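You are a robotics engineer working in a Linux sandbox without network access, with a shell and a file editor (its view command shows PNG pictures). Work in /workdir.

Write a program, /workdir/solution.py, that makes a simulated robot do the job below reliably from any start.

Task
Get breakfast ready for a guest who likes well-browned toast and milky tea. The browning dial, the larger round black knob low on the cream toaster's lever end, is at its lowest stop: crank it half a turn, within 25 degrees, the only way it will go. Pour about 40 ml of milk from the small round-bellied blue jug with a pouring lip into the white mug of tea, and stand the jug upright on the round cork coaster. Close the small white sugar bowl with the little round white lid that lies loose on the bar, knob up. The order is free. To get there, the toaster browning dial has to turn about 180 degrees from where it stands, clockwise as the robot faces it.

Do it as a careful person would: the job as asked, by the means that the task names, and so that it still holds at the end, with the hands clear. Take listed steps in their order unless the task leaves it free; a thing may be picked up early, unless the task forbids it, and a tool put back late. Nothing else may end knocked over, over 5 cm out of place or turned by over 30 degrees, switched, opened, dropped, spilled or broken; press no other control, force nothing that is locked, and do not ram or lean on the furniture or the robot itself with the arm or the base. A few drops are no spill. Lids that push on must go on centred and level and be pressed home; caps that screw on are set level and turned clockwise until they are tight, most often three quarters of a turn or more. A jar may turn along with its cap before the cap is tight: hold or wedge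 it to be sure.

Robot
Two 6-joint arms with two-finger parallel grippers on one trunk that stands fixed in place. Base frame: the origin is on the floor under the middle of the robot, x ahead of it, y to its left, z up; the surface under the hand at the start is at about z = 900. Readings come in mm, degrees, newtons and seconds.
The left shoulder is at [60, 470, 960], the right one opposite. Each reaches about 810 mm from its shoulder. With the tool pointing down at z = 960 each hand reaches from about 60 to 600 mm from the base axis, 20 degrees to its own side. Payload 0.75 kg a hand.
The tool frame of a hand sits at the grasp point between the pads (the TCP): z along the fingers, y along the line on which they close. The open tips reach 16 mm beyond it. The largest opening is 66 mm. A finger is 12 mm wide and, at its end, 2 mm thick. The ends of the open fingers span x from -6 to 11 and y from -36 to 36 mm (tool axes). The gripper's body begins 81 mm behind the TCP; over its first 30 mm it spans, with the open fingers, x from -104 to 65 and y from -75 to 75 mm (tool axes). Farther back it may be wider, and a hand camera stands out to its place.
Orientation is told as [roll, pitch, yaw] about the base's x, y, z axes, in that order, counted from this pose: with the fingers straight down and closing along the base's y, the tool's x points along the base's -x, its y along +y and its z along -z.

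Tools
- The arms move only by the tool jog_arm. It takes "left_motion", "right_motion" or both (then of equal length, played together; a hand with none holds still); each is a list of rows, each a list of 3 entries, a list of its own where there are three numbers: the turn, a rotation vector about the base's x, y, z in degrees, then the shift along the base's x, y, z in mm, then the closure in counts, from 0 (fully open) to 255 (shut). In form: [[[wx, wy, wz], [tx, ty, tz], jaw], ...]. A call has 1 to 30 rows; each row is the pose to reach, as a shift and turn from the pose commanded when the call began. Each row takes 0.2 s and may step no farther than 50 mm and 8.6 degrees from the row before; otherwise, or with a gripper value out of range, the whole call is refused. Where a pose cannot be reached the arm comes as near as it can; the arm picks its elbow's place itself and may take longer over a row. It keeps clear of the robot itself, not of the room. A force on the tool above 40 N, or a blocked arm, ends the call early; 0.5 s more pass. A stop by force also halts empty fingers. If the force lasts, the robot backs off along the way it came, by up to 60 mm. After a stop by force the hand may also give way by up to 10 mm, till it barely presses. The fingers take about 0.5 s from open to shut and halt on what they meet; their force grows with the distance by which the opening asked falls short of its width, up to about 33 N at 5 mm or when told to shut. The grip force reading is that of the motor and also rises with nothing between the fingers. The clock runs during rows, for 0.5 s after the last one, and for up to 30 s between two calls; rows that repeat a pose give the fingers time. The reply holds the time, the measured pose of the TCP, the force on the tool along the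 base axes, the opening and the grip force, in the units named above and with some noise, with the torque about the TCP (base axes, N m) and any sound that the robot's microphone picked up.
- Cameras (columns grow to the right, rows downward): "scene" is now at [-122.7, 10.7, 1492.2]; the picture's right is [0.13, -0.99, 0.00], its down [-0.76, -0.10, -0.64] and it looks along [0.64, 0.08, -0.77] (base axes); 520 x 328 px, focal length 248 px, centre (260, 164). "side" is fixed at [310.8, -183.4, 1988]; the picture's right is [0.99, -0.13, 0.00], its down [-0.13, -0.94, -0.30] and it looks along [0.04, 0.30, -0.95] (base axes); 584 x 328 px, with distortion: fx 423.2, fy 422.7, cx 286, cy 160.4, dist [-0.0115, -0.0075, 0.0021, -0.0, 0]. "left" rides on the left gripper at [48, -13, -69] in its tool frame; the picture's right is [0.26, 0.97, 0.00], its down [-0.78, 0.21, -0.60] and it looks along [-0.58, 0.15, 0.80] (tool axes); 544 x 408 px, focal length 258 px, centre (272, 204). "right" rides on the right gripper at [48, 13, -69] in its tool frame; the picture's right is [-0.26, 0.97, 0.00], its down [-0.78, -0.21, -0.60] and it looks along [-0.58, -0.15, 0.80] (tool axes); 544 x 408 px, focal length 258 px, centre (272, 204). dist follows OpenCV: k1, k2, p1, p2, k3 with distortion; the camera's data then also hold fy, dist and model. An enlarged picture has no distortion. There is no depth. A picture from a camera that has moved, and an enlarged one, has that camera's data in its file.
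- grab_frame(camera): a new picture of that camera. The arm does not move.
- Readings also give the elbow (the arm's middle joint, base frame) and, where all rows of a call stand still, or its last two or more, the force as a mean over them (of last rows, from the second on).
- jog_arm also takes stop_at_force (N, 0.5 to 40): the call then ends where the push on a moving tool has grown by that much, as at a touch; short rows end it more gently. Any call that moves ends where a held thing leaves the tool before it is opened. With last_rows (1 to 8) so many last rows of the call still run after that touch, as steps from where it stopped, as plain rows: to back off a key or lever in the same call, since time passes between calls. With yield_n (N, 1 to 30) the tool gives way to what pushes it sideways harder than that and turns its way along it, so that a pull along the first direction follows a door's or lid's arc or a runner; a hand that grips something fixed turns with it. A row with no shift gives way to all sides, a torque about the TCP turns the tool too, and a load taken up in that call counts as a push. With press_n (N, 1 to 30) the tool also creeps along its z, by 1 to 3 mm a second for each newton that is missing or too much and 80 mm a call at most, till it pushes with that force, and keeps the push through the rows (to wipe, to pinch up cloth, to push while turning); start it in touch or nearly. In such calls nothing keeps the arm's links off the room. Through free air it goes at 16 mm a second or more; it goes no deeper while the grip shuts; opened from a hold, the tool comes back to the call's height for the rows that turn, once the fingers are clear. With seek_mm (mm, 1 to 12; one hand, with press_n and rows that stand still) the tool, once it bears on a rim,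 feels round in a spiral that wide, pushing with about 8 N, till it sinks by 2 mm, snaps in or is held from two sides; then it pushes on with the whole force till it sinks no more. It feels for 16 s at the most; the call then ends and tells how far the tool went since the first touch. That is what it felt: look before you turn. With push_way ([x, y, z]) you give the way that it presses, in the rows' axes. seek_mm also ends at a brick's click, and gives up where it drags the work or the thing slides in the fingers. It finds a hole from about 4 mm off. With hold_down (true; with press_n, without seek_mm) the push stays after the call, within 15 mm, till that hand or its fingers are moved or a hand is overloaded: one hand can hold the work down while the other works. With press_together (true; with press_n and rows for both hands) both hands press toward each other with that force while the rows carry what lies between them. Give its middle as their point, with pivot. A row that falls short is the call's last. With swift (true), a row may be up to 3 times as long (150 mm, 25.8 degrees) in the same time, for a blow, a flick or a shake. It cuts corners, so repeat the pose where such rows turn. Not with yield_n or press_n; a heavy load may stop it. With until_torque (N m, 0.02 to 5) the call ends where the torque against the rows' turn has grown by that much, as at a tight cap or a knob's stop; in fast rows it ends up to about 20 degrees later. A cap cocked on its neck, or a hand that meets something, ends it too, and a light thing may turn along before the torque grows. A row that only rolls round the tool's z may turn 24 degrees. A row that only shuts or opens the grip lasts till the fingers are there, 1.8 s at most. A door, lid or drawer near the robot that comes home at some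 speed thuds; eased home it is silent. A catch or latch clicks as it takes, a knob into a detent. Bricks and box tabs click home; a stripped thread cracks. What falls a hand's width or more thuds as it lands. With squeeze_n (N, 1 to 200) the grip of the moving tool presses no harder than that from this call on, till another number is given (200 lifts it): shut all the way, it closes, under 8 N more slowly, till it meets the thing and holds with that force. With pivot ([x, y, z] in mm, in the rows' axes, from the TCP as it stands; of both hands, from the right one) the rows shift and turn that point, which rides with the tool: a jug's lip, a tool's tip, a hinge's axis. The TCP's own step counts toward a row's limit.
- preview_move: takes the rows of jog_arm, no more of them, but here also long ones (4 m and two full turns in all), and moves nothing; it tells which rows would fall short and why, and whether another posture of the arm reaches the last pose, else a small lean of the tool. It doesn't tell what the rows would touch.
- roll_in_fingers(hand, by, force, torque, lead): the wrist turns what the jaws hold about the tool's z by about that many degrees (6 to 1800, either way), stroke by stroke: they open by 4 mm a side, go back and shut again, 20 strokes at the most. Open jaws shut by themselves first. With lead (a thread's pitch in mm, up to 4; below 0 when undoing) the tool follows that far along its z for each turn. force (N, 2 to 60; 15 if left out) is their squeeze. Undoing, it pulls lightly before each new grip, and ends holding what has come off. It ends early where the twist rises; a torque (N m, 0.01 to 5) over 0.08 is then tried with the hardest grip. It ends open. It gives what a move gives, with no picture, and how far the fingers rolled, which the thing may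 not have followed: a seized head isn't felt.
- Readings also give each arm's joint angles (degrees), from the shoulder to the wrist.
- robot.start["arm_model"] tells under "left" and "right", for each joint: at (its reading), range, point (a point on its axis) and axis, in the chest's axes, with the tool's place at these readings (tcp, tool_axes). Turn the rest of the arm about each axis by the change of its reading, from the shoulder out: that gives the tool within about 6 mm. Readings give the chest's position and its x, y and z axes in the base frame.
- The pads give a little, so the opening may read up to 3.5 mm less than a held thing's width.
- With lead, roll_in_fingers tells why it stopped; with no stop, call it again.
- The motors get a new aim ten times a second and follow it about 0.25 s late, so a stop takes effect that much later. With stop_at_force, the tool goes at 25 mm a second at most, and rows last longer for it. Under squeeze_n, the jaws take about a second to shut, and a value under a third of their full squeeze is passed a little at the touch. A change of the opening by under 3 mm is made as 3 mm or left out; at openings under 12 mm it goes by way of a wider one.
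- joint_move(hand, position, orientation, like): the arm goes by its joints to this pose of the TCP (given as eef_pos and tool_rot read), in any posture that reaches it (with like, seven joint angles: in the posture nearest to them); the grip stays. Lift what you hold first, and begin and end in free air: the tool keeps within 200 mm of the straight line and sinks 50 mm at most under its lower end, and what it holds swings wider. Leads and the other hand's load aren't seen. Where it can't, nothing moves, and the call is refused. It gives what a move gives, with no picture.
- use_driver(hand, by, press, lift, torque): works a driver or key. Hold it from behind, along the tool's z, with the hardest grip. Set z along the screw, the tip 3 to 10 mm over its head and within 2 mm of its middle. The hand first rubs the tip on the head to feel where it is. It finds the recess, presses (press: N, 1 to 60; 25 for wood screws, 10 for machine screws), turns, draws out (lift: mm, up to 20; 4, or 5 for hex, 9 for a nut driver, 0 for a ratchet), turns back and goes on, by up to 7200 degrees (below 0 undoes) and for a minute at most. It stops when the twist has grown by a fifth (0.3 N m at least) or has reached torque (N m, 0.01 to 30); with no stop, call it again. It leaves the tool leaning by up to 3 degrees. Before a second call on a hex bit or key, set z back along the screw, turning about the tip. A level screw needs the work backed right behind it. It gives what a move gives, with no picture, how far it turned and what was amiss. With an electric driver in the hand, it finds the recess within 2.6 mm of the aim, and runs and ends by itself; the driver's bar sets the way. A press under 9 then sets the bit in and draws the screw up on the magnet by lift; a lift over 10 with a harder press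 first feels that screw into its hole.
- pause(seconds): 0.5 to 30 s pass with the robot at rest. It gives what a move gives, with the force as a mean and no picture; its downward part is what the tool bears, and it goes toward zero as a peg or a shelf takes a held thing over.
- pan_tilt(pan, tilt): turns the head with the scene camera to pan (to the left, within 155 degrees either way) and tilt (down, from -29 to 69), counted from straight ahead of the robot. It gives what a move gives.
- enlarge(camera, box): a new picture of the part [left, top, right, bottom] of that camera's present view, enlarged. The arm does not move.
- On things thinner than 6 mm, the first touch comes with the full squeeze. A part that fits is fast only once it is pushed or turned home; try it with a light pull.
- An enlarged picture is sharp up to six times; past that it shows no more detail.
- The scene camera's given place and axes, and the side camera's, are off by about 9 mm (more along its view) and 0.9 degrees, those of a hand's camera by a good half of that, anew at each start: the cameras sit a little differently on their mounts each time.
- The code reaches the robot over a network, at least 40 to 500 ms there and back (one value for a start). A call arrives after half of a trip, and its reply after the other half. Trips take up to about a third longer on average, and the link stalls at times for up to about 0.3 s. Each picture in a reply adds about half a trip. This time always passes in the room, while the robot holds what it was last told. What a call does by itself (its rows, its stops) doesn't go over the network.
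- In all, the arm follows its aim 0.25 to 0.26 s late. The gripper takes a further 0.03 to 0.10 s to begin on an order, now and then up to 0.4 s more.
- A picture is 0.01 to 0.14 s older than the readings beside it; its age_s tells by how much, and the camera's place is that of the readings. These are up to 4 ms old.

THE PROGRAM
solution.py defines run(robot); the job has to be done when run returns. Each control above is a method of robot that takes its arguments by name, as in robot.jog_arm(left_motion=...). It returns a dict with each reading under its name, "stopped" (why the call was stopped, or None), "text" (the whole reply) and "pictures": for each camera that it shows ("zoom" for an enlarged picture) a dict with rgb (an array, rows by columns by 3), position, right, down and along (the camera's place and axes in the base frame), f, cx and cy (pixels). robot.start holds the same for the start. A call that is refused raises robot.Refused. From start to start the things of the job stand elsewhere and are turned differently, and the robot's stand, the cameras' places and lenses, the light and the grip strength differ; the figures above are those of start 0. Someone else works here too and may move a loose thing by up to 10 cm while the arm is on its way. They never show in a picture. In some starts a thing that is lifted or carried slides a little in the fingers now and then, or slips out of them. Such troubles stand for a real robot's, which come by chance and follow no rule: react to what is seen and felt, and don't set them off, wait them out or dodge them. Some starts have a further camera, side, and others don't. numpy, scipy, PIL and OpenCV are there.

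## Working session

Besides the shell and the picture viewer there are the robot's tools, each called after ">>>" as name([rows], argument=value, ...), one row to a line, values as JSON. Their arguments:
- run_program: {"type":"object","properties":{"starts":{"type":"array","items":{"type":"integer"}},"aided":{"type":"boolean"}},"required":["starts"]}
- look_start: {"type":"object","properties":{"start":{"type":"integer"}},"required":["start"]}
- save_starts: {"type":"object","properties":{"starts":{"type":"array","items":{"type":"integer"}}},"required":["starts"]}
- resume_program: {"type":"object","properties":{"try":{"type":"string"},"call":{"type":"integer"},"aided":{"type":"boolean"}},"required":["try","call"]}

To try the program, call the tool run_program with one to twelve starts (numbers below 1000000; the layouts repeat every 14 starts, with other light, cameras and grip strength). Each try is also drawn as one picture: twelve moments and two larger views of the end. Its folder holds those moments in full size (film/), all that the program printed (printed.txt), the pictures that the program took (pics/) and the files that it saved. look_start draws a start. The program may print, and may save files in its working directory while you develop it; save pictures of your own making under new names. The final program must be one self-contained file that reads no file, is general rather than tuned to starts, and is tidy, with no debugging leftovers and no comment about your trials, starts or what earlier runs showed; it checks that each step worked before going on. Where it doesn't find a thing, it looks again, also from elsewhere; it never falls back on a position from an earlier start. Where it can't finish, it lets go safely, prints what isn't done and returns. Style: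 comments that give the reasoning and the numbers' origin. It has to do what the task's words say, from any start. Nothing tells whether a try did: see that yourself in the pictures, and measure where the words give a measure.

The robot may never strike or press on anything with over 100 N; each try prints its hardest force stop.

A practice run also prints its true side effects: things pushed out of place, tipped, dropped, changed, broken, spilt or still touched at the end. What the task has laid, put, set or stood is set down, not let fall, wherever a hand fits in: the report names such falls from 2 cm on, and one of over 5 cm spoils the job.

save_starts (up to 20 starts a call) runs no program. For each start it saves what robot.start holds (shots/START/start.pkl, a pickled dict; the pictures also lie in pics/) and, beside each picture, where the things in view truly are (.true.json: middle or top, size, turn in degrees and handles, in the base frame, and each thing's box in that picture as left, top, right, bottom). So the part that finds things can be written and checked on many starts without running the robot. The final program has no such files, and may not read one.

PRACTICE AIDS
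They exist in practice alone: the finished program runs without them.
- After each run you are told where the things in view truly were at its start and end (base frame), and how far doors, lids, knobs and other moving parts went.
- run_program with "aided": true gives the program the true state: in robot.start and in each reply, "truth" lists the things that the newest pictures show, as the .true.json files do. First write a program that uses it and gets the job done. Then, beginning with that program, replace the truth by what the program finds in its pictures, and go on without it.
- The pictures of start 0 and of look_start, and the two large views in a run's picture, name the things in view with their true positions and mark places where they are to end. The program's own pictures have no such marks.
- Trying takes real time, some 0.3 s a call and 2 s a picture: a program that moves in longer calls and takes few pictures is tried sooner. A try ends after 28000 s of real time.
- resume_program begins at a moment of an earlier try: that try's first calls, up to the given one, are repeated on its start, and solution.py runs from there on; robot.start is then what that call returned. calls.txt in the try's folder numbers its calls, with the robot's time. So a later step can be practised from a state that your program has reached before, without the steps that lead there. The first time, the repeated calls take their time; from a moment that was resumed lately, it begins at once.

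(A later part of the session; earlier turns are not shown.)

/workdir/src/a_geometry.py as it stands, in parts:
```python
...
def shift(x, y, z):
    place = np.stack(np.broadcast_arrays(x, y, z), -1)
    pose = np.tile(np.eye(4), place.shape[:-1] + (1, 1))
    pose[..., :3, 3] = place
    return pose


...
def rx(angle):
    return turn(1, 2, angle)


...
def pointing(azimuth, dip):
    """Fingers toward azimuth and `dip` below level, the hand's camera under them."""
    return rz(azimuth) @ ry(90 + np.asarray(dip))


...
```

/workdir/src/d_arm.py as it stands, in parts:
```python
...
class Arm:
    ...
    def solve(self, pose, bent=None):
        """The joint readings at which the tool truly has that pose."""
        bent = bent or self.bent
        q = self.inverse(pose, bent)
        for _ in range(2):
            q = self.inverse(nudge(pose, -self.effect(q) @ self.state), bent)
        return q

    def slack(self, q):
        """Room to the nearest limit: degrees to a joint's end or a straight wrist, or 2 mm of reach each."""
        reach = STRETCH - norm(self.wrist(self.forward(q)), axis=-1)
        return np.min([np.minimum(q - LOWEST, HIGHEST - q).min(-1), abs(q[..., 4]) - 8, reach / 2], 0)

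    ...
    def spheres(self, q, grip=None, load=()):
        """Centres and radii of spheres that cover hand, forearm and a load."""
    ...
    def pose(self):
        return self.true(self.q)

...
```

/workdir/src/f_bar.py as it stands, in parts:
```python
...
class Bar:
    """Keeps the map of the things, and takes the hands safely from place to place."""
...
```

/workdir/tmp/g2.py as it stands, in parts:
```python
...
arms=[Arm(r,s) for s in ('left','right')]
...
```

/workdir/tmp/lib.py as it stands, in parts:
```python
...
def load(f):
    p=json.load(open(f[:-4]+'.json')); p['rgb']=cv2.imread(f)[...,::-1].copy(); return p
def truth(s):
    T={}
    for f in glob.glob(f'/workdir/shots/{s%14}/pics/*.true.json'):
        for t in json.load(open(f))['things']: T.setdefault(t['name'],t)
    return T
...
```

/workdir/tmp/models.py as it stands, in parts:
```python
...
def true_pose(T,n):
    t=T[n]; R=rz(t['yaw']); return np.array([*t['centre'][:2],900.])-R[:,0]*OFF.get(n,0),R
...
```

```bash
cd /workdir && cat src/e_things.py src/f_bar.py
```

```text
# --------------------------------------------------- things and finding them

class Thing:
    """One thing of the job, and where it was last seen.

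    blueness: the range of its second tone. Blue glaze gives 0.7 to 1.5, white
    china and the toaster about 0, cork -0.7; the colour cast adds up to 0.3.
    blocks: upright rounded boxes that cover it, as centre x, y, half sizes x, y,
    corner radius and height. spheres: cover it while it is carried.
    """

    def __init__(self, name, shape, blueness, blocks, spheres=(), plain=None):
        self.name, self.shape, self.blueness = name, shape, blueness
        self.blocks, self.spheres = np.array(blocks, float), np.array(spheres, float)
        self.plain = plain or shape  # without handle and lip, to find it however it is turned
        self.pose, self.doubt = None, 3.0

    def has_colour(self, picture, pose):
        points, _, _ = picture.outline(self.plain, pose)
        pixels, _ = picture.project(points)
        body = cv2.fillConvexPoly(np.zeros_like(picture.hidden), cv2.convexHull(np.int32(pixels)), 1) > picture.hidden
        return body.any() and self.blueness[0] < np.median(picture.tones[body, 1]) < self.blueness[1]

    def identify(self, picture, pose, cov):
        """The fit near that pose, with the heading found afresh; None if it isn't this thing."""
        fit = locate(picture, self.plain, pose, cov)
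        if self.plain is not self.shape and fit.quality > 0.3:
            angles = np.arange(0, 360, 2.5)
            scores = np.array([evidence(picture, self.shape, fit.pose @ rz(a)) for a in angles])
            cov = cov + spread(0, 0, 0, 0, 0, 8)
            fits = [Fit(picture, self.shape, fit.pose @ rz(a), pose @ rz(a), cov, (3, 2, 1.5, 1, 1))
                    for a in angles[peaks(angles[:, None], scores, 4, 15)]]
            fit = max(fits, key=lambda f: evidence(picture, self.shape, f.pose))
        return fit if fit.quality > 0.55 and fit.seen > 0.35 and self.has_colour(picture, fit.pose) else None

    def candidates(self, picture, height, count=3):
        """The likeliest places in a wide picture, over all of the bar that the arms reach."""
        places, scores = [], []
        offsets = grid(around_zero(72, 4), around_zero(72, 4), [0])
        # The outline hardly changes within a cell of 144 mm.
        for x, y in grid(np.arange(280, 720, 144), around_zero(580, 144)):
            cell = shift(x, y, height)
            places.append(origin(cell) + offsets)
            scores.append(rate(picture, self.plain, cell, offsets, 3))
        places, scores = np.vstack(places), np.concatenate(scores)
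        poses = [shift(*places[i]) for i in peaks(places, scores, 2 * count, 35) if scores[i] > 0.1]
        return [pose for pose in poses if self.has_colour(picture, pose)][:count]


def job_things():
    white, ring = (-0.5, 0.5), [(x, y) for x in (-18, 18) for y in (-18, 18)]
    return [
        Thing("mug", MUG, white, [(0, 0, 0, 0, 39, 95), (55, 0, 13, 0, 8, 85)], plain=Turned(MUG_PROFILE, WHITE)),
        Thing("jug", JUG, (0.4, 3), [(0, 0, 0, 0, 38, 100), (55, 0, 14, 0, 7, 92)], plain=Turned(JUG_PROFILE, BLUE),
              spheres=[(0, 0, 37, 37), (0, 0, 72, 29), (52, 0, 66, 24), (-30, 0, 92, 9)]
              + [(0.8 * x, 0.8 * y, 10, 10) for x, y in ring]),
        Thing("sugar bowl", BOWL, white, [(0, 0, 0, 0, 45, 65)]),
        # The toaster is 170 wide, 270 long and 190 high; its lever stands out 27 at the top.
        Thing("toaster", PANEL, (-0.6, 0.5), [(135, 30, 105, 55, 30, 195), (-12, 30, 10, 12, 5, 172)]),
        Thing("lid", LID, white, [(0, 0, 0, 0, 39, 18), (0, 0, 0, 0, 10, 36)],
              spheres=[(1.1 * x, 1.1 * y, 11, 11) for x, y in ring]),
        Thing("coaster", COASTER, (-2, -0.15), [(0, 0, 0, 0, 50, 6)])]


class Camera:
    """Wide and close views through one of the robot's cameras."""

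    def __init__(self, robot, name, place):
        self.robot, self.name, self.place = robot, name, place  # place: makes a Picture of a picture's data
        self.data = robot.grab_frame(camera=name)["pictures"][name]
        self.whole = place(self.data)

    def enlarged(self, centre, zoom):
        half = self.whole.size / zoom / 2
        centre = np.clip(centre, half, self.whole.size - half)
        box = [int(round(v)) for v in (*(centre - half), *(centre + half))]
        return self.robot.enlarge(camera=self.name, box=box)["pictures"]["zoom"]

    def close_up(self, point, radius=80):
        centre, depth = self.whole.project(point)
        zoom = np.clip(self.whole.size[1] * depth / (2 * radius * self.whole.f), 1, 6)  # 6: sharp up to there
        return self.place(self.enlarged(centre, zoom))

    def survey(self, zoom=2.5):
        """The whole view, with the band that shows the bar pieced together from enlargements."""
        size = np.int32(self.whole.size * zoom)
        data = {**self.data, **{key: self.data[key] * zoom for key in ("f", "cx", "cy")}}
        data["rgb"] = cv2.resize(self.whole.rgb, tuple(size), interpolation=cv2.INTER_CUBIC)
        row = self.whole.project([450, 0, COUNTER + 40])[0][1]
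        for share in (0.2, 0.5, 0.8):
            tile = self.enlarged(np.array([share * self.whole.size[0], row]), zoom)
            k = data["f"] / tile["f"]
            warp = np.array([[k, 0, data["cx"] - k * tile["cx"]], [0, k, data["cy"] - k * tile["cy"]]])
            cv2.warpAffine(np.asarray(tile["rgb"]), warp, tuple(size), data["rgb"], cv2.INTER_LINEAR,
                           cv2.BORDER_TRANSPARENT)
        return self.place(data)


# ------------------------------------------------ the bar: map and ways across

def about(pose, point, cov):
    """The covariance of a pose whose errors are known about another point."""
    matrix = lever(origin(pose) - point)
    return matrix @ cov @ matrix.T


class Bar:
    """Keeps the map of the things, and takes the hands safely from place to place."""

    GAZE = (0, 42)  # pan and tilt at which the head sees all of the bar

    def __init__(self, robot):
        self.robot = robot
        self.arms = [Arm(robot, "left"), Arm(robot, "right")]
        self.things = job_things()
        self.mug, self.jug, self.bowl, self.toaster, self.lid, self.coaster = self.things
        self.head_fix, self.height_doubt = np.eye(4), 12.0  # the head camera is off by 9 mm and 0.9 degrees

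    # Looking with the head

    def head_picture(self, data):
        picture = Picture(data, camera_pose(data) @ self.head_fix)
        corners = grid(*[(-0.8, 0.8)] * 3)
        for arm in self.arms:
            centres, radii = arm.spheres(arm.q)
            picture.hide(np.eye(4), [c + r * corners for c, r in zip(centres[16:], radii[16:])])
            picture.hide(arm.pose, finger_parts(arm.width))
        return picture

    def head(self):
        return Camera(self.robot, "scene", self.head_picture)

    def screen(self, picture, thing, place):
        """Masks the other things that stand between the camera and that place."""
        for other in self.things:
            if other not in (thing, self.toaster, self.coaster) and other.pose is not None:
                nearer = norm(origin(other.pose)[:2] - picture.eye[:2]) < norm(place[:2] - picture.eye[:2]) - 30
                if nearer or any(arm.held is other for arm in self.arms):
                    picture.hide(other.pose, other.shape.parts)
        return picture

    def inspect(self, camera, thing, pose, doubt):
        """The thing's fit in a close-up of that place, or None."""
        picture = self.screen(camera.close_up(apply(pose, thing.shape.middle)), thing, origin(pose))
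        return thing.identify(picture, pose, spread(doubt, doubt, self.height_doubt, 0.7, 0.7, 1.5))

    def search(self, camera, wide, thing):
        fits = []
        for pose in thing.candidates(wide, COUNTER):
            fits += filter(None, [self.inspect(camera, thing, pose, max(6, self.height_doubt))])
            if fits and fits[-1].quality > 0.75:  # other things' outlines match far less
                break
        return max(fits, key=Fit.merit, default=None)

    def survey(self):
        """Finds all things, and levels the head camera by their standing on one plane."""
        camera = self.head()
        wide = camera.survey()
        fits = {thing: self.search(camera, wide, thing) for thing in self.things}
        fits = {thing: fit for thing, fit in fits.items() if fit}
        if len(fits) < 3:
            return
        # The camera's error as a step about its own place, from the heights that it gives.
        slope = np.array([lever(origin(fit.pose) - wide.eye)[2] for fit in fits.values()])
        miss = np.array([COUNTER - fit.pose[2, 3] for fit in fits.values()])
        cov = spread(9, 9, 12, 0.9, 0.9, 0.9)
        step = cov @ slope.T @ inv(slope @ cov @ slope.T + 2.0 ** 2 * np.eye(len(fits))) @ miss
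        self.head_fix, self.height_doubt = inv(wide.pose) @ nudge(wide.pose, step), 1.5
        for thing, fit in fits.items():
            thing.pose = nudge(wide.pose, step) @ inv(wide.pose) @ fit.pose
            # What is left of the height's error lies along the line of sight.
            ray = origin(thing.pose) - wide.eye
            thing.pose = standing(shift(*(ray * (COUNTER - thing.pose[2, 3]) / ray[2])) @ thing.pose, COUNTER)

    def find(self, thing):
        """Looks where the thing was, then all over the bar."""
        camera = self.head()
        height = COUNTER if thing.pose is None else thing.pose[2, 3]
        fit = thing.pose is not None and self.inspect(camera, thing, standing(thing.pose, height), 5)
        if not fit:
            fit, height = self.search(camera, camera.survey(), thing), COUNTER
        if not fit:
            raise Trouble(f"the {thing.name} is not to be seen")
        thing.pose = standing(fit.pose, height)

    # Looking with a hand

    def sight(self, arm, thing):
        """Fits the thing in the hand's picture; corrects the arm's error and the thing's place."""
        picture = self.screen(arm.picture(), thing, origin(thing.pose))
        effect = -lever(origin(thing.pose) - origin(arm.pose)) @ arm.effect(arm.q)
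        own = spread(thing.doubt, thing.doubt, 0.5, 0.3, 0.3, 2 if thing.plain is not thing.shape else 0.7)
        cov = effect @ arm.cov @ effect.T + own
        fit = locate(picture, thing.shape, thing.pose, cov)
        if fit.quality < 0.45 or fit.seen < 0.15 or fit.surprise > 6:
            return None
        relative = inv(arm.pose) @ fit.pose
        arm.learn(fit, effect, cov)
        # What the arm's error doesn't explain is the thing's own.
        middle = apply(arm.pose @ relative, thing.shape.middle)
        thing.pose = standing(arm.pose @ relative, thing.pose[2, 3])
        thing.pose[:2, 3] += (middle - apply(thing.pose, thing.shape.middle))[:2]
        return picture

    def check_grip(self, arm):
        """Measures how the held thing sits in the fingers now."""
        picture, expected = arm.picture(), arm.pose @ arm.grip
        fit = locate(picture, arm.held.shape, expected, about(expected, origin(arm.pose), spread(2, 2, 2, 3, 3, 3)))
        if fit.quality < 0.4:
            raise Trouble(f"the {arm.held.name} is not in the fingers as it was")
        arm.held.pose, arm.grip = fit.pose, inv(arm.pose) @ fit.pose

    def watch_load(self, arm):
        """Corrects the arm's error by where the head sees the thing in its fingers."""
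        arm.refresh()
        expected = arm.pose @ arm.grip
        picture = self.screen(self.head().close_up(apply(expected, arm.held.shape.middle)), arm.held, origin(expected))
        effect = lever(origin(expected) - origin(arm.pose)) @ arm.effect(arm.q)
        cov = effect @ arm.cov @ effect.T + spread(1.5, 1.5, 1.5, 1, 1, 1)
        fit = locate(picture, arm.held.shape, expected, cov)
        if fit.quality > 0.55 and fit.seen > 0.25 and fit.surprise < 5:
            arm.learn(fit, effect, cov)

    # Keeping clear

    def clearance(self, arm, q, grip=None, load=None, ignore=()):
        """The least distance of hand, forearm and load from the things on the bar."""
        centres, radii = arm.spheres(q, grip, load.spheres if load else ())
        hand = len(HAND_SPHERES)
        least = (centres[..., :hand, 2] - radii[:hand] - COUNTER).min(-1)
        known = [thing for thing in self.things if thing.pose is not None]
        blocks = [(thing.pose, block) for thing in known if thing not in ignore and thing is not load
                  for block in thing.blocks]
        # Behind the job's things stand kettle, teapot and the like: stay out, or 260 mm above.
        back = max(thing.pose[0, 3] for thing in known) + 115
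        blocks.append((shift(back, 0, COUNTER), (500, 0, 500, 1500, 0, 260)))
        for pose, (x, y, half_x, half_y, corner, height) in blocks:
            local = (centres - origin(pose)) @ pose[:3, :3]
            aside = norm(np.maximum(abs(local[..., :2] - (x, y)) - (half_x, half_y), 0), axis=-1) - corner
            above = local[..., 2] - height
            distance = np.where((aside > 0) & (above > 0), np.hypot(aside, above), np.maximum(aside, above))
            least = np.minimum(least, (distance - radii).min(-1))
        return least

    def travel(self, arm, goal, bent=1):
        """Goes up, across and down to that tool pose, no higher than it takes to keep clear."""
        start, routes = arm.pose, []
        for height in (0, 1050, 1110, 1160, 1210, 1260):
            first, last = arm.raised(start, height), arm.raised(goal, height)
            up, down = arm.solve(straight(start, first, 12)), arm.solve(straight(last, goal, 12), bent)
            across = arm.solve(arm.sweep(first, last)) if arm.held else np.linspace(up[-1], down[0], 40)
            path = np.vstack([up, across, down])
            clear = self.clearance(arm, path, arm.grip, arm.held)
            # Only next to its ends may the way be as narrow as they are.
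            tool = origin(arm.forward(path))
            wanted = np.minimum.reduce([np.full(len(path), 30)] + [
                clear[end] - 3 + 0.1 * norm(tool - tool[end], axis=1) for end in (0, -1)])
            if abs(np.diff(path, axis=0)).max() < 45:  # no joint has to swing round through its end
                routes.append((min(0, (clear - wanted).min()), -height, up, across, down))
        shortfall, _, up, across, down = max(routes, key=lambda route: route[:2], default=(-99,) * 5)
        if shortfall < -15:
            raise Trouble(f"there is no clear way for the {arm.side} arm")
        if arm.held:
            arm.follow(np.vstack([up, across, down]))
        else:
            arm.follow(up, 30)
            arm.jump(down[0])
            arm.follow(down, 25)

    def park(self, arm):
        """High up and out to the side, where the arm hides nothing from the head."""
        rest = shift(290, 520 * arm.outward, 1215) @ pointing(10 * arm.outward, 70)
        if norm(origin(arm.pose) - origin(rest)) < 40:
            return
        if any(thing.pose is not None for thing in self.things):
            self.travel(arm, rest)
        else:
            arm.jump(arm.solve(rest, 1))
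```

```bash
cd /workdir && cat src/g_milk.py tmp/x1.py tmp/dev.py tmp/dbg.py tmp/lib.py tmp/lagv.py tmp/watchdog.py
```

```text
# -------------------------------------------------------------------- milk

class Hold:
    """A way for one arm to take the jug by its neck.

    The belly (75 mm) is wider than the hand opens, the neck (58 mm) is not. The
    fingers dip by `dip` and point `aside` degrees off the way that the lip points.
    """

    NECK = 89  # up here the flat pads bear on both sides of the waist, so the jug can't swing

    def __init__(self, arm, dip, aside):
        self.arm, self.dip, self.aside = arm, dip, aside
        self.tool = shift(0, 0, self.NECK) @ pointing(180 + aside, dip) @ shift(-3, 0, -2)  # in the jug's frame
        self.grip = inv(self.tool)
        self.way = pointing(180 + aside, min(dip, 38))[:3, 2]  # just steep enough to pass over the handle
        self.pours = abs(aside) < 90  # from the lip's side the hand would be in the mug's way

    def before(self, distance):
        return shift(*(-distance * self.way)) @ self.tool


# Dips and angles at which the fingers pass handle and lip by 3 mm or more.
HOLDS = [(dip, side * aside) for dip, asides in ((55, (0, 25, 48, 140, 180)), (45, (0, 25, 47, 140, 160)),
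                                                 (35, (0, 30, 140, 180)), (25, (0, 22)))
         for aside in asides for side in ((1, -1) if aside % 180 else (1,))]
LIP = np.array([-39.0, 0, 100])
DRY_TILT = 42  # the jug would have to hold 180 ml, two thirds of its fill, to run at this tilt


def pouring(mug, azimuth, skew, tilt):
    """The jug's pose when tilted toward `azimuth`, with its lip `skew` degrees off that way.

    The lip is 14 mm short of the mug's middle, since the stream runs forward,
    and so high that the jug's shoulder passes the rim by 15 mm.
    """
    height = MUG.height + np.interp(tilt, (30, 40, 50, 60, 70), (68, 49, 36, 26, 22))
    return shift(*origin(mug)) @ rz(azimuth) @ shift(-14, 0, height) @ ry(tilt) @ rz(180 + skew) @ shift(*-LIP)


class Milk:
    """Pours the milk and stands the jug on the coaster, changing the hold where it must.

    Choices are compared by their ease: the least room to any limit of the arm or
    to any thing, in degrees or steps of about 2 mm.
    """

    AMPLE = 20  # more room than this is no better

    def __init__(self, bar):
        self.bar, self.jug = bar, bar.jug
        self.holds = [Hold(arm, *angles) for arm in bar.arms for angles in HOLDS]
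        self.poured = 0.0

    def ease(self, hold, tools, ignore=()):
        q = hold.arm.solve(tools, 1)
        ease = np.minimum(hold.arm.slack(q), self.AMPLE)
        fine = ease > 0
        ease[fine] = np.minimum(ease[fine], self.bar.clearance(hold.arm, q[fine], hold.grip, self.jug, ignore) / 1.5)
        return ease

    def ease_at(self, hold, places):
        """Of taking or leaving the jug at each of these poses."""
        tools = np.stack([places @ pose for pose in (hold.tool, hold.before(60), shift(0, 0, 25) @ hold.tool)])
        return self.ease(hold, tools, [self.bar.coaster]).min(0) - 0.1 * max(0, 45 - hold.dip)

    def best_pour(self, hold):
        """Ease, azimuth and skew of the best way to pour with this hold.

        Tilting a little beside the lip turns the fingers outward and so gains
        reach; up to 30 degrees the lip is still the rim's lowest point.
        """
        if not hold.pours:
            return -99, 0, 0
        azimuth, skew = grid(np.arange(0, 360, 10), np.sign(hold.aside) * np.array([0, 10, 20, 28])).T
        jugs = np.stack([pouring(self.bar.mug.pose, azimuth, skew, tilt) for tilt in (DRY_TILT, 55, 68, 82)])
        ease = self.ease(hold, jugs @ hold.tool, [self.bar.mug]).min(0)
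        ease = np.minimum(ease, self.over_handle(jugs).min(0)) - 0.2 * abs(skew)
        best = ease.argmax()
        return ease[best], azimuth[best], skew[best]

    def over_handle(self, jugs):
        """Ease of the tilted jug above the mug's handle."""
        handle = apply(self.bar.mug.pose, [(46, 0, 78), (58, 0, 77), (68, 0, 66)])
        centres = apply(jugs, self.jug.spheres[:, :3])
        apart = norm(centres[..., None, :] - handle, axis=-1).min(-1) - self.jug.spheres[:, 3] - 8
        return apart.min(-1) / 1.5 + 4

    def take(self, hold):
        bar, arm, jug = self.bar, hold.arm, self.jug
        # The first look is from far enough for the arm's whole error.
        bar.travel(arm, arm.raised(jug.pose @ shift(0, 0, 15) @ hold.before(110), 0))
        for distance in (50, 0):
            if not bar.sight(arm, jug):
                raise Trouble("the jug is not where it was")
            arm.glide(jug.pose @ hold.before(distance), 12)
            arm.settle(jug.pose @ hold.before(distance))
        if not bar.sight(arm, jug):
            raise Trouble("the jug is not between the fingers")
        arm.settle(jug.pose @ hold.tool)
        arm.set_jaw(SHUT)
        if not 52 < arm.width < 63:
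            raise Trouble(f"the fingers closed to {arm.width} mm, not on the jug's neck")
        arm.held, arm.grip = jug, inv(arm.pose) @ jug.pose
        bar.check_grip(arm)
        arm.glide(shift(0, 0, 20) @ arm.pose, 8)
        bar.check_grip(arm)

    def leave(self, hold, place):
        bar, arm, jug = self.bar, hold.arm, self.jug
        bar.travel(arm, shift(0, 0, 25) @ place @ inv(arm.grip))
        bar.check_grip(arm)
        arm.settle(shift(0, 0, 25) @ place @ inv(arm.grip))
        arm.glide(shift(0, 0, -3) @ place @ inv(arm.grip), 5)
        arm.set_jaw(OPEN)
        jug.pose, arm.held = place, None
        arm.glide(shift(*rotate(place, -70 * hold.way)) @ arm.pose, 10)


def body(robot):
    bar=Bar(robot)
    for arm in bar.arms: print(arm.calibrate(),end=' '); bar.park(arm)
    robot.pan_tilt(pan=0,tilt=42); bar.survey()
    for t in bar.things: print(t.name,None if t.pose is None else (origin(t.pose)[:2],round(heading(t.pose))),end=' ')
    m=Milk(bar); jug=bar.jug
    opts=[(min(m.ease_at(h,jug.pose[None])[0],m.best_pour(h)[0]),i) for i,h in enumerate(m.holds)]
    e,i=max(opts); h=m.holds[i]; arm=h.arm; _,az,sk=m.best_pour(h); print('\nplan',e,arm.side,h.dip,h.aside,az,sk)
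    if e<0: return
    home=jug.pose.copy(); m.take(h); print('grip vs plan',step_between(h.grip,arm.grip),arm.width)
    tool=lambda T: pouring(bar.mug.pose,az,sk,T)@inv(arm.grip)
    up=rz(bearing(tool(DRY_TILT)[:3,2])-bearing(inv(arm.grip)[:3,2]))@inv(arm.grip)
    up=shift(*(arm.wrist(tool(DRY_TILT))-arm.wrist(up)))@up; up=arm.raised(up,COUNTER+115+Hold.NECK)
    bar.travel(arm,up); bar.check_grip(arm); print('grip vs plan',step_between(h.grip,arm.grip),arm.width)
    bar.watch_load(arm); bar.find(bar.mug); c=bar.head()
    bar.travel(arm,shift(0,0,12)@tool(DRY_TILT)); bar.check_grip(arm); bar.watch_load(arm); print('grip vs plan',step_between(h.grip,arm.grip),arm.width)
    arm.glide(tool(DRY_TILT),6); arm.settle(tool(DRY_TILT),apply(arm.grip,LIP),1.5)
    for T in (42,48,52,55,58,61,64,67):
        arm.follow(arm.solve(np.array([tool(t) for t in np.linspace(lean(arm.pose@arm.grip),T,5)[1:]])),5)
        bar.check_grip(arm); n=robot.n; p=Picture(c.data,arm.pose@arm.camera); c.close_up(apply(bar.mug.pose,[0,0,100]),90)
        J=arm.pose@arm.grip; LOG.append(('pour',n,p.pose,arm.pose,arm.grip,bar.mug.pose,arm.width,bar.head_fix)); print(n,'T',T,round(lean(J),1),apply(J,LIP)-apply(pouring(bar.mug.pose,az,sk,T),LIP),arm.width)
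    arm.follow(arm.solve(np.array([tool(t) for t in np.linspace(T,DRY_TILT,8)])),10); bar.check_grip(arm); print('grip vs plan',step_between(h.grip,arm.grip),arm.width)
    bar.travel(arm,up)
    places=shift(*apply(bar.coaster.pose,[0,0,6]))@rz(np.arange(0,360,15)); E=m.ease_at(h,places)
    m.leave(h,places[E.argmax()] if E.max()>3 else home); bar.park(arm); bar.find(jug); c.close_up(apply(bar.mug.pose,[0,0,70]))
def run(robot): devrun(robot,body)
import pickle, time
np.set_printoptions(suppress=True,linewidth=220,precision=1)
LOG=[]
class Spy:
    def __init__(s,r): s.r=r; s.start=r.start; s.Refused=r.Refused; s.n=0; s.t=0; s.truth={}; s.real={}
    def __getattr__(s,name):
        def f(**k):
            t0=time.time(); r=getattr(s.r,name)(**k); s.n+=1; s.real[name]=s.real.get(name,0)+time.time()-t0; s.t=r.get('t',s.t)
            for t in r.get('truth') or []: s.truth[t['name']]=t
            if r.get('stopped'): print(s.n,'STOPPED',r['stopped'])
            if 'heard' in r['text'] or 'sound' in r['text']: print(s.n,[l for l in r['text'].split('\n') if 'heard' in l or 'sound' in l])
            LOG.append(('call',s.n,name,k,{a:b for a,b in r.items() if a not in('truth',)})); return r
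        return f
SPY=None
_locate=locate
def locate(picture,shape,prior,cov):
    f=_locate(picture,shape,prior,cov)
    name=[k for k in ('JUG','MUG','BOWL','LID','COASTER','PANEL') if globals()[k] is shape]
    LOG.append(('fit',SPY.n,name[0] if name else 'plain',dict(f=picture.f,cx=picture.centre[0],cy=picture.centre[1]),picture.pose,np.packbits(picture.hidden),prior,cov,f.pose,f.quality))
    if name and (picture.f<400 or (name[0] in('JUG','LID') and prior[2,3]>910)):
        print(SPY.n,'fit',name[0],'q%.2f s%.2f z%.1f'%(f.quality,f.seen,f.surprise),f.step)
        show(f'fit_{SPY.n:03d}_{name[0]}.jpg',picture,[(shape,f.pose)])
    return f
VERBOSE=False
_settle=Arm.settle
def settle(self,pose,point=(0,0,0),within=1.0):
    e0=apply(inv(pose),apply(self.pose,point))-point; n=SPY.n; _settle(self,pose,point,within)
    print(SPY.n,'settle',e0,'->',apply(inv(pose),apply(self.pose,point))-point,step_between(pose,self.pose)[3:],'calls',SPY.n-n,'F',self.force,'w',self.width)
Arm.settle=settle
def devrun(robot,body):
    global SPY
    SPY=Spy(robot); t=time.time()
    try: body(SPY)
    finally: pickle.dump(LOG,open('log.pkl','wb')); print('calls',SPY.n,'robot t',SPY.t,'real',round(time.time()-t),{k:round(v) for k,v in SPY.real.items()})
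def true_pose(t):
    off={'milk jug':18.5,'mug':19.}.get(t['name'],0)
    return shift(t['centre'][0],t['centre'][1],900)@rz(t['yaw'])@shift(-off,0,0)
def draw(p,items,scale=1):
    im=cv2.resize(p.rgb,None,fx=scale,fy=scale,interpolation=cv2.INTER_CUBIC)
    for shape,pose in items:
        P,N,o=p.outline(shape,pose); uv,_=p.project(P); sh=p.shows(uv)
        for (u,v),oo,s in zip(uv*scale-.5,o,sh):
            if abs(u)<5000 and abs(v)<5000: cv2.circle(im,(int(round(u)),int(round(v))),1 if scale>1 else 0,(255,255,0) if not s else (255,0,0) if oo else (0,255,0),-1)
    return im
def show(name,p,items,scale=1): cv2.imwrite(name,draw(p,items,scale)[...,::-1])
import sys, json, glob, pickle, time
for _f in sorted(glob.glob('/workdir/src/[a-y]_*.py')): exec(compile(open(_f).read(),_f,'exec'))
np.set_printoptions(suppress=True,linewidth=200,precision=2)
def load(f):
    p=json.load(open(f[:-4]+'.json')); p['rgb']=cv2.imread(f)[...,::-1].copy(); return p
def truth(s):
    T={}
    for f in glob.glob(f'/workdir/shots/{s%14}/pics/*.true.json'):
        for t in json.load(open(f))['things']: T.setdefault(t['name'],t)
    return T
exec(open('/workdir/tmp/dbg.py').read())
from lib import *
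def lags(run):
    L=pickle.load(open(f'/workdir/runs/{run}/log.pkl','rb')); s=int(run.split('start')[1])
    class R: start=pickle.load(open(f'/workdir/shots/{s%14}/start.pkl','rb'))
    A={h:Arm(R,h) for h in ('left','right')}; cmd={}; out=[]
    for e in L:
        if e[0]!='call': continue
        _,n,name,k,r=e
        if name=='joint_move':
            h=k['hand']; P=shift(*k['position']); P[:3,:3]=Rotation.from_euler('xyz',k['orientation'],degrees=True).as_matrix(); cmd[h]=P@DOWN
        elif name=='jog_arm':
            h='left' if 'left_motion' in k else 'right'; row=k[h+'_motion'][-1]
            if h not in cmd: continue
            cmd[h]=nudge(cmd[h],row[1]+row[0])
        else: continue
        a=A[h]; q0=a.q; a.read(r); aim=a.inverse(cmd[h],a.bent); out.append((n,h,len(k.get(h+'_motion',[])),a.q,a.q-q0,a.q-aim,norm(a.wrist(a.reading)[:2]),a.force))
    return out
if __name__=='__main__':
  for n,h,rows,q,dq,lag,o,F in lags(sys.argv[1]):
    if int(sys.argv[2])<=n<=int(sys.argv[3]): print(n,rows,'q',q[1:3].round(1),'dq',dq.round(1),'lag',lag.round(1),int(o))
import threading as _th, os as _os, sys as _sys, faulthandler as _fh
def _bark():
    print('WATCHDOG: real time limit', flush=True); _fh.dump_traceback(file=_sys.stdout); _os._exit(3)
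_w=_th.Timer(2400,_bark); _w.daemon=True; _w.start()
```

View /workdir/start0/pics/000_scene.png

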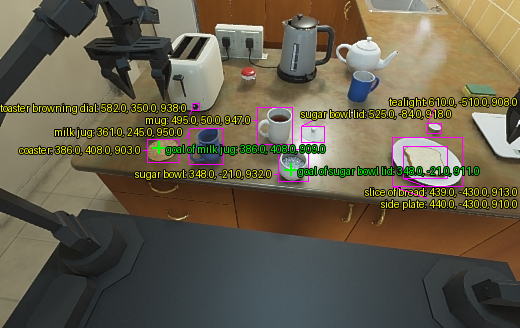

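```bash
cd /workdir && ls runs runs/009_start0 | head -60; cat runs/009_start0/printed.txt | head -70; cat shots/0/pics/*scene*.true.json | head -c 3500; nproc
```

```text
runs:
002_start0
003_start0
004_start1
005_start0
005_start13
005_start2
005_start3
005_start5
006_start3
006_start9
007_start0
007_start2
008_start0
009_start0
009_start2

runs/009_start0:
calls.txt
film
film.png
fit_022_JUG.jpg
fit_026_JUG.jpg
fit_028_JUG.jpg
fit_030_JUG.jpg
fit_032_JUG.jpg
fit_035_JUG.jpg
fit_037_JUG.jpg
fit_043_JUG.jpg
fit_045_JUG.jpg
fit_050_JUG.jpg
fit_053_JUG.jpg
fit_056_JUG.jpg
fit_059_JUG.jpg
fit_062_JUG.jpg
fit_065_JUG.jpg
fit_068_JUG.jpg
fit_071_JUG.jpg
fit_074_JUG.jpg
fit_079_JUG.jpg
log.pkl
pics
printed.txt
solution.py
True True mug (array([505.5,  36.3]), 116) jug (array([383.6, 237.5]), 147) sugar bowl (array([351.1, -17.2]), 0) toaster (array([595.6, 351. ]), -1) lid (array([524.7, -80.6]), 0) coaster (array([396.5, 410.8]), 0) 
plan 18.0 left 45 -47 50.0 -10.0
22 fit JUG q0.87 s0.57 z1.8 [-11.1   6.6 -15.4   3.4  -1.2  -2.8]
25 settle [0.1 1.7 0.2] -> [ 0.6 -0.6  2.1] [-0.4  0.  -0.8] calls 2 F [0.1 1.9 4.3] w 65.9
26 fit JUG q0.85 s0.68 z0.8 [ 0.1  0.1  0.   0.6 -0.1  0.1]
27 settle [ 0.7  0.5 -0.7] -> [ 0.7  0.5 -0.7] [0.  0.  0.2] calls 0 F [-6.4  4.3  1.5] w 65.9
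28 fit JUG q0.96 s0.50 z0.5 [ 0.  -0.1  0.4  0.2  0.  -0.6]
28 settle [0.2 0.5 0.4] -> [0.2 0.5 0.4] [-0.  -0.   0.8] calls 0 F [-6.4  4.3  1.5] w 65.9
30 fit JUG q0.90 s0.46 z0.5 [ 0.1  1.7  0.   0.5  0.2 -0.3]
32 fit JUG q0.89 s0.47 z0.1 [ 0.1 -0.5 -0.  -0.4 -0.  -0.2]
grip vs plan [ 0.1 -0.1 -0.7  0.9  0.3  0.8] 59.0
35 fit JUG q0.96 s0.45 z0.2 [-0.4  0.2 -0.1 -0.1  0.1 -0. ]
grip vs plan [ 0.4 -0.4 -0.8  1.   0.2  0.7] 59.0
37 fit JUG q0.70 s0.66 z0.8 [-1.1  1.7 -3.6  0.4 -0.   0.4]
43 fit JUG q0.97 s0.43 z1.7 [ 6.4 -1.1 -2.8  0.2 -4.2  2.4]
45 fit JUG q0.81 s0.73 z0.8 [ 1.   0.5 -1.2  0.5 -0.4  0.8]
grip vs plan [-4.7 -0.1  4.   1.  -4.6  1. ] 59.0
48 settle [ 2.5  6.5 10. ] -> [-0.4  0.5  2.2] [-0.1  0.2 -0.1] calls 2 F [ 22.4 -24.3   6.1] w 59.0
50 fit JUG q0.98 s0.42 z0.1 [-0.  -0.1  0.1 -0.1 -0.1  0.1]
50 T 42 41.6 [-0.4  0.2  0. ] 59.0
53 fit JUG q0.98 s0.43 z0.0 [ 0.  -0.1 -0.  -0.1 -0.  -0. ]
53 T 48 47.4 [0.3 1.3 0.5] 59.0
56 fit JUG q0.96 s0.42 z0.1 [ 0.1  0.1 -0.1  0.1 -0.1  0. ]
56 T 52 51.9 [0.1 0.4 0.1] 59.0
59 fit JUG q0.96 s0.42 z0.0 [ 0.  0. -0.  0. -0.  0.]
59 T 55 54.7 [-0.1  1.   0.1] 59.0
62 fit JUG q0.96 s0.42 z0.0 [ 0.1 -0.1 -0.  -0.  -0.1  0. ]
62 T 58 58.0 [-0.3 -0.2  0.7] 59.0
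65 fit JUG q0.97 s0.43 z0.1 [ 0.1 -0.1 -0.1 -0.  -0.   0.2]
65 T 61 61.0 [0.6 0.5 4. ] 59.0
68 fit JUG q0.91 s0.43 z0.0 [ 0.1 -0.  -0.1  0.1 -0.   0. ]
68 T 64 63.6 [  2.1  -0.7 -13.3] 59.0
71 fit JUG q0.94 s0.45 z0.0 [ 0.1 -0.  -0.1  0.1 -0.   0.1]
71 T 67 66.9 [ -0.2   0.5 -13.8] 59.0
74 fit JUG q0.96 s0.46 z0.2 [ 0.2 -0.2 -0.  -0.2  0.   0.3]
grip vs plan [-5.3 -0.4  4.6  1.2 -5.4  0.6] 58.9
79 fit JUG q0.87 s0.45 z0.4 [ 0.3 -1.2  0.3 -0.8 -0.2 -0.5]
81 settle [5.6 1.1 2.9] -> [-0.2  0.2  0.3] [ 0.   0.2 -0. ] calls 2 F [ -0.9  -0.4 -11.5] w 58.9
calls 90 robot t 103.0 real 211 {'grab_frame': 23, 'joint_move': 5, 'pan_tilt': 1, 'enlarge': 26, 'jog_arm': 141}
{"time_s": 0.0, "things": [{"name": "sugar bowl lid", "centre": [525.0, -84.0, 918.0], "size": [78.0, 78.0, 36.0], "yaw": -172.0, "tilt": 0, "foot_top_z": [900.0, 936.0], "handles": [[525.0, -84.0, 932.0]], "box": [301, 126, 324, 142]}, {"name": "sugar bowl", "centre": [348.0, -21.0, 932.0], "size": [89.0, 89.0, 65.0], "yaw": 54.0, "tilt": 0, "foot_top_z": [900.0, 965.0], "box": [278, 149, 308, 181]}, {"name": "toaster browning dial", "centre": [582.0, 350.0, 938.0], "handles": [[581.0, 350.0, 938.0]], "moves": "turns", "axis": [1.0, 0.0, 0.0], "pivot": [588.0, 350.0, 938.0], "now": 0.0, "shut_open": [0.0, 250.0], "box": [192, 103, 199, 110]}, {"name": "milk jug", "centre": [361.0, 245.0, 950.0], "size": [115.0, 75.0, 100.0], "yaw": 147.0, "tilt": 0, "foot_top_z": [900.0, 1000.0], "handles": [[316.0, 274.0, 964.0]], "box": [189, 128, 223, 164]}, {"name": "mug", "centre": [495.0, 50.0, 947.0], "size": [116.0, 78.0, 95.0], "yaw": 116.0, "tilt": 0, "foot_top_z": [900.0, 995.0], "handles": [[471.0, 98.0, 955.0]], "box": [257, 107, 292, 144]}, {"name": "coaster", "centre": [386.0, 408.0, 903.0], "size": [100.0, 100.0,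 6.0], "yaw": -71.0, "tilt": 0, "foot_top_z": [900.0, 906.0], "box": [147, 139, 178, 162]}, {"name": "slice of bread", "centre": [439.0, -430.0, 913.0], "corners": [[485.0, -481.0, 916.0], [488.0, -383.0, 913.0], [386.0, -387.0, 917.0], [388.0, -476.0, 909.0]], "top_z": 919.0, "box": [403, 146, 447, 178]}, {"name": "side plate", "centre": [440.0, -430.0, 910.0], "size": [200.0, 197.0, 20.0], "yaw": -90.0, "tilt": 0, "foot_top_z": [900.0, 920.0], "box": [392, 137, 462, 186]}, {"name": "tealight", "centre": [610.0, -510.0, 908.0], "size": [38.0, 38.0, 17.0], "yaw": -90.0, "tilt": 0, "foot_top_z": [900.0, 917.0], "box": [427, 123, 441, 133]}, {"name": "toaster cancel button", "centre": [585.0, 410.0, 938.0], "handles": [[584.0, 410.0, 938.0]], "moves": "slides", "axis": [1.0, 0.0, 0.0], "now": -0.0, "shut_open": [0.0, 2.0]}]}2
```

```bash
cd /workdir/tmp && cat g2.py | head -50; cat > h1.py <<'E'
from lib import *
def fake(s):
    class R: start=pickle.load(open(f'/workdir/shots/{s%14}/start.pkl','rb'))
    bar=Bar(R); T=truth(s)
    for t,n in zip(bar.things,('mug','milk jug','sugar bowl','toaster browning dial','sugar bowl lid','coaster')):
        t.pose=true_pose(T[n]) if t is not bar.toaster else shift(T[n]['centre'][0]+6,T[n]['centre'][1],900)
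    return bar
if __name__=='__main__':
  phi=np.arange(-50,61,10)
  print(phi)
  for s in (0,1,2,3,5,7):
    bar=fake(s); arm=bar.arms[0]
    for d in (25,30):
      tools=bar.toaster.pose@shift(0,0,38)@rx(phi)@shift(-2.5,0,1)@pointing(0,d)@shift(1.1,0,-16)
      for bent in (1,-1):
        q=arm.solve(tools,bent)
        print(s,d,bent,'slack',arm.slack(q).round().astype(int),'q4',q[:,3].round().astype(int),'q6',q[:,5].round().astype(int)[[0,5,-1]])
      c,r=arm.spheres(q); print('   floor',(c[:,:,2]-r-900).min(1).round())
E
python3 h1.py
```

```text
from lib import *
prof=np.array(JUG_PROFILE[13:])[::-1]
P=grid(np.arange(-40,40.),np.arange(-40,40.),np.arange(5.5,100)); r=np.hypot(P[:,0],P[:,1])-JUG.bulge(np.arctan2(P[:,1],P[:,0]),P[:,2])
P=P[r<np.interp(P[:,2],prof[:,1],prof[:,0])]
print('level->ml',[(z,int((P[:,2]<z).sum()/1000)) for z in (30,40,45,50,60,70,80,100)])
a=np.radians(np.arange(360)); rr=29+JUG.bulge(a,100); rim=np.c_[rr*np.cos(a),rr*np.sin(a),100+0*a]
for d in (0,25,35):
  o=[]
  for T in range(30,100,5):
    B=ry(T)@rz(180+d); z=apply(B,rim)[:,2]; o.append((T,int((apply(B,P)[:,2]<z.min()).sum()/1000)))
  print(d,o,'lowest at',z.argmin()-180)
class R: pass
r=R(); r.start=pickle.load(open('/workdir/shots/3/start.pkl','rb'))
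arms=[Arm(r,s) for s in ('left','right')]
def jugpose(T,d):
    B=ry(T)@rz(180+d)@shift(39,0,-100); X=apply(B,JUG.parts[0]); over=np.hypot(X[:,0]-14,X[:,1])<39+7
    return shift(-14,0,95+max(15,8-X[over,2].min()))@B
print([(T,round(apply(jugpose(T,20),[-39,0,100])[2]-95)) for T in range(30,90,10)])
for s in range(14):
  mug=origin(true_pose(truth(s)['mug'])); o=[]
  for arm in arms:
    oo=[]
    for dm in (0,15,25,35):
      best=(-999,)
      for e,ph in ((25,25),(35,33),(45,48),(55,50)):
        for sg in (1,-1):
          G=shift(0,0,89)@pointing(180+sg*ph,e)@shift(-3,0,-4)
          al=np.arange(0,360,10.); m=999
          for T in (42,55,70,82):
            tp=shift(*mug)@rz(al)@jugpose(T,sg*dm)@G
            mm=STRETCH-norm(arm.wrist(tp),axis=-1); q=arm.inverse(tp,1); jm=np.minimum(q-LOWEST,HIGHEST-q).min(-1)
            m=np.minimum(m,np.where(jm>0,mm,-99))
          k=m.argmax(); best=max(best,(int(m[k]),e,sg*ph,int(wrap(al[k]))))
      oo.append(best)
    if oo[-1][0]>-20: o.append((arm.side,int(norm(mug[:2]-origin(arm.shoulder)[:2])),oo))
  print(s,*o)
[-50 -40 -30 -20 -10   0  10  20  30  40  50  60]
0 25 1 slack [13  7 -4  6  9 17 21 26 32 37 43 45] q4 [-162 -168 -179  165  147  132  121  115  111  110  110  110] q6 [ 116 -143  -77]
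0 25 -1 slack [28 22 17 14 14 17 21 26 32 37 43 45] q4 [ 18  12   1 -15 -33 -48 -59 -65 -69 -70 -70 -70] q6 [-64  37 103]
   floor [-10.  -1.   8.  10.  12.  14.  12.  10.   8.  -1. -10. -18.]
0 30 1 slack [25 17 10  5  6 11 17 24 31 37 44 44] q4 [-148 -154 -165  170  138  115  105  100   99   99  100  102] q6 [ 104 -127  -71]
0 30 -1 slack [25 17 10  6  6 11 17 24 31 37 44 44] q4 [ 32  26  15 -10 -42 -65 -75 -80 -81 -81 -80 -78] q6 [-76  53 109]
   floor [ -6.   3.  13.  19.  21.  24.  21.  19.  13.   3.  -6. -15.]
1 25 1 slack [-1 11  0 12 15 20 25 30 36 35 33 31] q4 [176 164 147 127 112 102  96  93  93  93  95  97] q6 [ 130 -117  -61]
1 25 -1 slack [19 15 12 12 15 20 25 30 36 35 33 31] q4 [ -4 -16 -33 -53 -68 -78 -84 -87 -87 -87 -85 -83] q6 [-50  63 119]
   floor [-10.  -1.   8.  10.  12.  14.  12.  10.   8.  -1. -10. -18.]
1 30 1 slack [ 6 -2  0  5 11 17 24 31 37 34 32 29] q4 [-169  177  148  112   93   85   82   81   82   84   86   90] q6 [ 117 -100  -54]
1 30 -1 slack [14  8  4  5 11 17 24 31 37 34 32 29] q4 [ 11  -3 -32 -68 -87 -95 -98 -99 -98 -96 -94 -90] q6 [-63  80 126]
   floor [ -6.   3.  13.  19.  21.  24.  21.  19.  13.   3.  -6. -15.]
2 25 1 slack [22  2  8 27 30 35 40 40 38 35 33 30] q4 [142 130 118 106  97  91  87  84  84  84  85  87] q6 [ 153 -117  -60]
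2 25 -1 slack [28 25 25 27 30 35 40 40 38 35 33 30] q4 [-38 -50 -62 -74 -83 -89 -93 -96 -96 -96 -95 -93] q6 [-27  63 120]
   floor [-10.  -1.   8.  10.  12.  14.  12.  10.   8.  -1. -10. -18.]
2 30 1 slack [21  2 14 21 27 33 39 40 37 34 31 28] q4 [149 132 113  98  87  81  77  76  76  77  79  81] q6 [ 149 -107  -55]
2 30 -1 slack [21 18 18 21 27 33 39 40 37 34 31 28] q4 [ -31  -48  -67  -82  -93  -99 -103 -104 -104 -103 -101  -99] q6 [-31  73 125]
   floor [ -6.   3.  13.  19.  21.  24.  21.  19.  13.   3.  -6. -15.]
3 25 1 slack [17 12  0 20 23 27 33 38 39 36 34 31] q4 [158 146 131 116 105  97  92  90  89  89  90  92] q6 [ 143 -117  -61]
3 25 -1 slack [23 20 18 20 23 27 33 38 39 36 34 31] q4 [-22 -34 -49 -64 -75 -83 -88 -90 -91 -91 -90 -88] q6 [-37  63 119]
   floor [-10.  -1.   8.  10.  12.  14.  12.  10.   8.  -1. -10. -18.]
3 30 1 slack [ 6 12  5 13 19 25 32 38 38 35 32 29] q4 [169 151 127 105  91  84  80  79  79  81  83  86] q6 [ 135 -105  -55]
3 30 -1 slack [17 12 11 13 19 25 32 38 38 35 32 29] q4 [ -11  -29  -53  -75  -89  -96 -100 -101 -101  -99  -97  -94] q6 [-45  75 125]
   floor [ -6.   3.  13.  19.  21.  24.  21.  19.  13.   3.  -6. -15.]
5 25 1 slack [ 9  2 -2  4  8 21 25 30 36 42 47 50] q4 [-166 -173  177  162  146  132  122  115  112  110  109  109] q6 [ 119 -146  -81]
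5 25 -1 slack [32 26 21 19 18 21 25 30 36 42 47 44] q4 [ 14   7  -3 -18 -34 -48 -58 -65 -68 -70 -71 -71] q6 [-61  34  99]
   floor [-10.  -1.   8.  10.  12.  14.  12.  10.   8.  -1. -10. -18.]
5 30 1 slack [22 15  3  6 10 14 20 27 34 41 47 49] q4 [-153 -160 -172  166  139  119  108  102  100   99  100  101] q6 [ 109 -132  -75]
5 30 -1 slack [28 20 14 10 10 14 20 27 34 41 47 43] q4 [ 27  20   8 -14 -41 -61 -72 -78 -80 -81 -80 -79] q6 [-71  48 105]
   floor [ -6.   3.  13.  19.  21.  24.  21.  19.  13.   3.  -6. -15.]
7 25 1 slack [ 9  2 -2  4  8 21 25 30 36 42 47 50] q4 [-166 -173  177  162  146  132  122  115  112  110  109  109] q6 [ 119 -146  -81]
7 25 -1 slack [32 26 21 19 18 21 25 30 36 42 47 44] q4 [ 14   7  -3 -18 -34 -48 -58 -65 -68 -70 -71 -71] q6 [-61  34  99]
   floor [-10.  -1.   8.  10.  12.  14.  12.  10.   8.  -1. -10. -18.]
7 30 1 slack [22 15  3  6 10 14 20 27 34 41 47 49] q4 [-153 -160 -172  166  139  119  108  102  100   99  100  101] q6 [ 109 -132  -75]
7 30 -1 slack [28 20 14 10 10 14 20 27 34 41 47 43] q4 [ 27  20   8 -14 -41 -61 -72 -78 -80 -81 -80 -79] q6 [-71  48 105]
   floor [ -6.   3.  13.  19.  21.  24.  21.  19.  13.   3.  -6. -15.]
```

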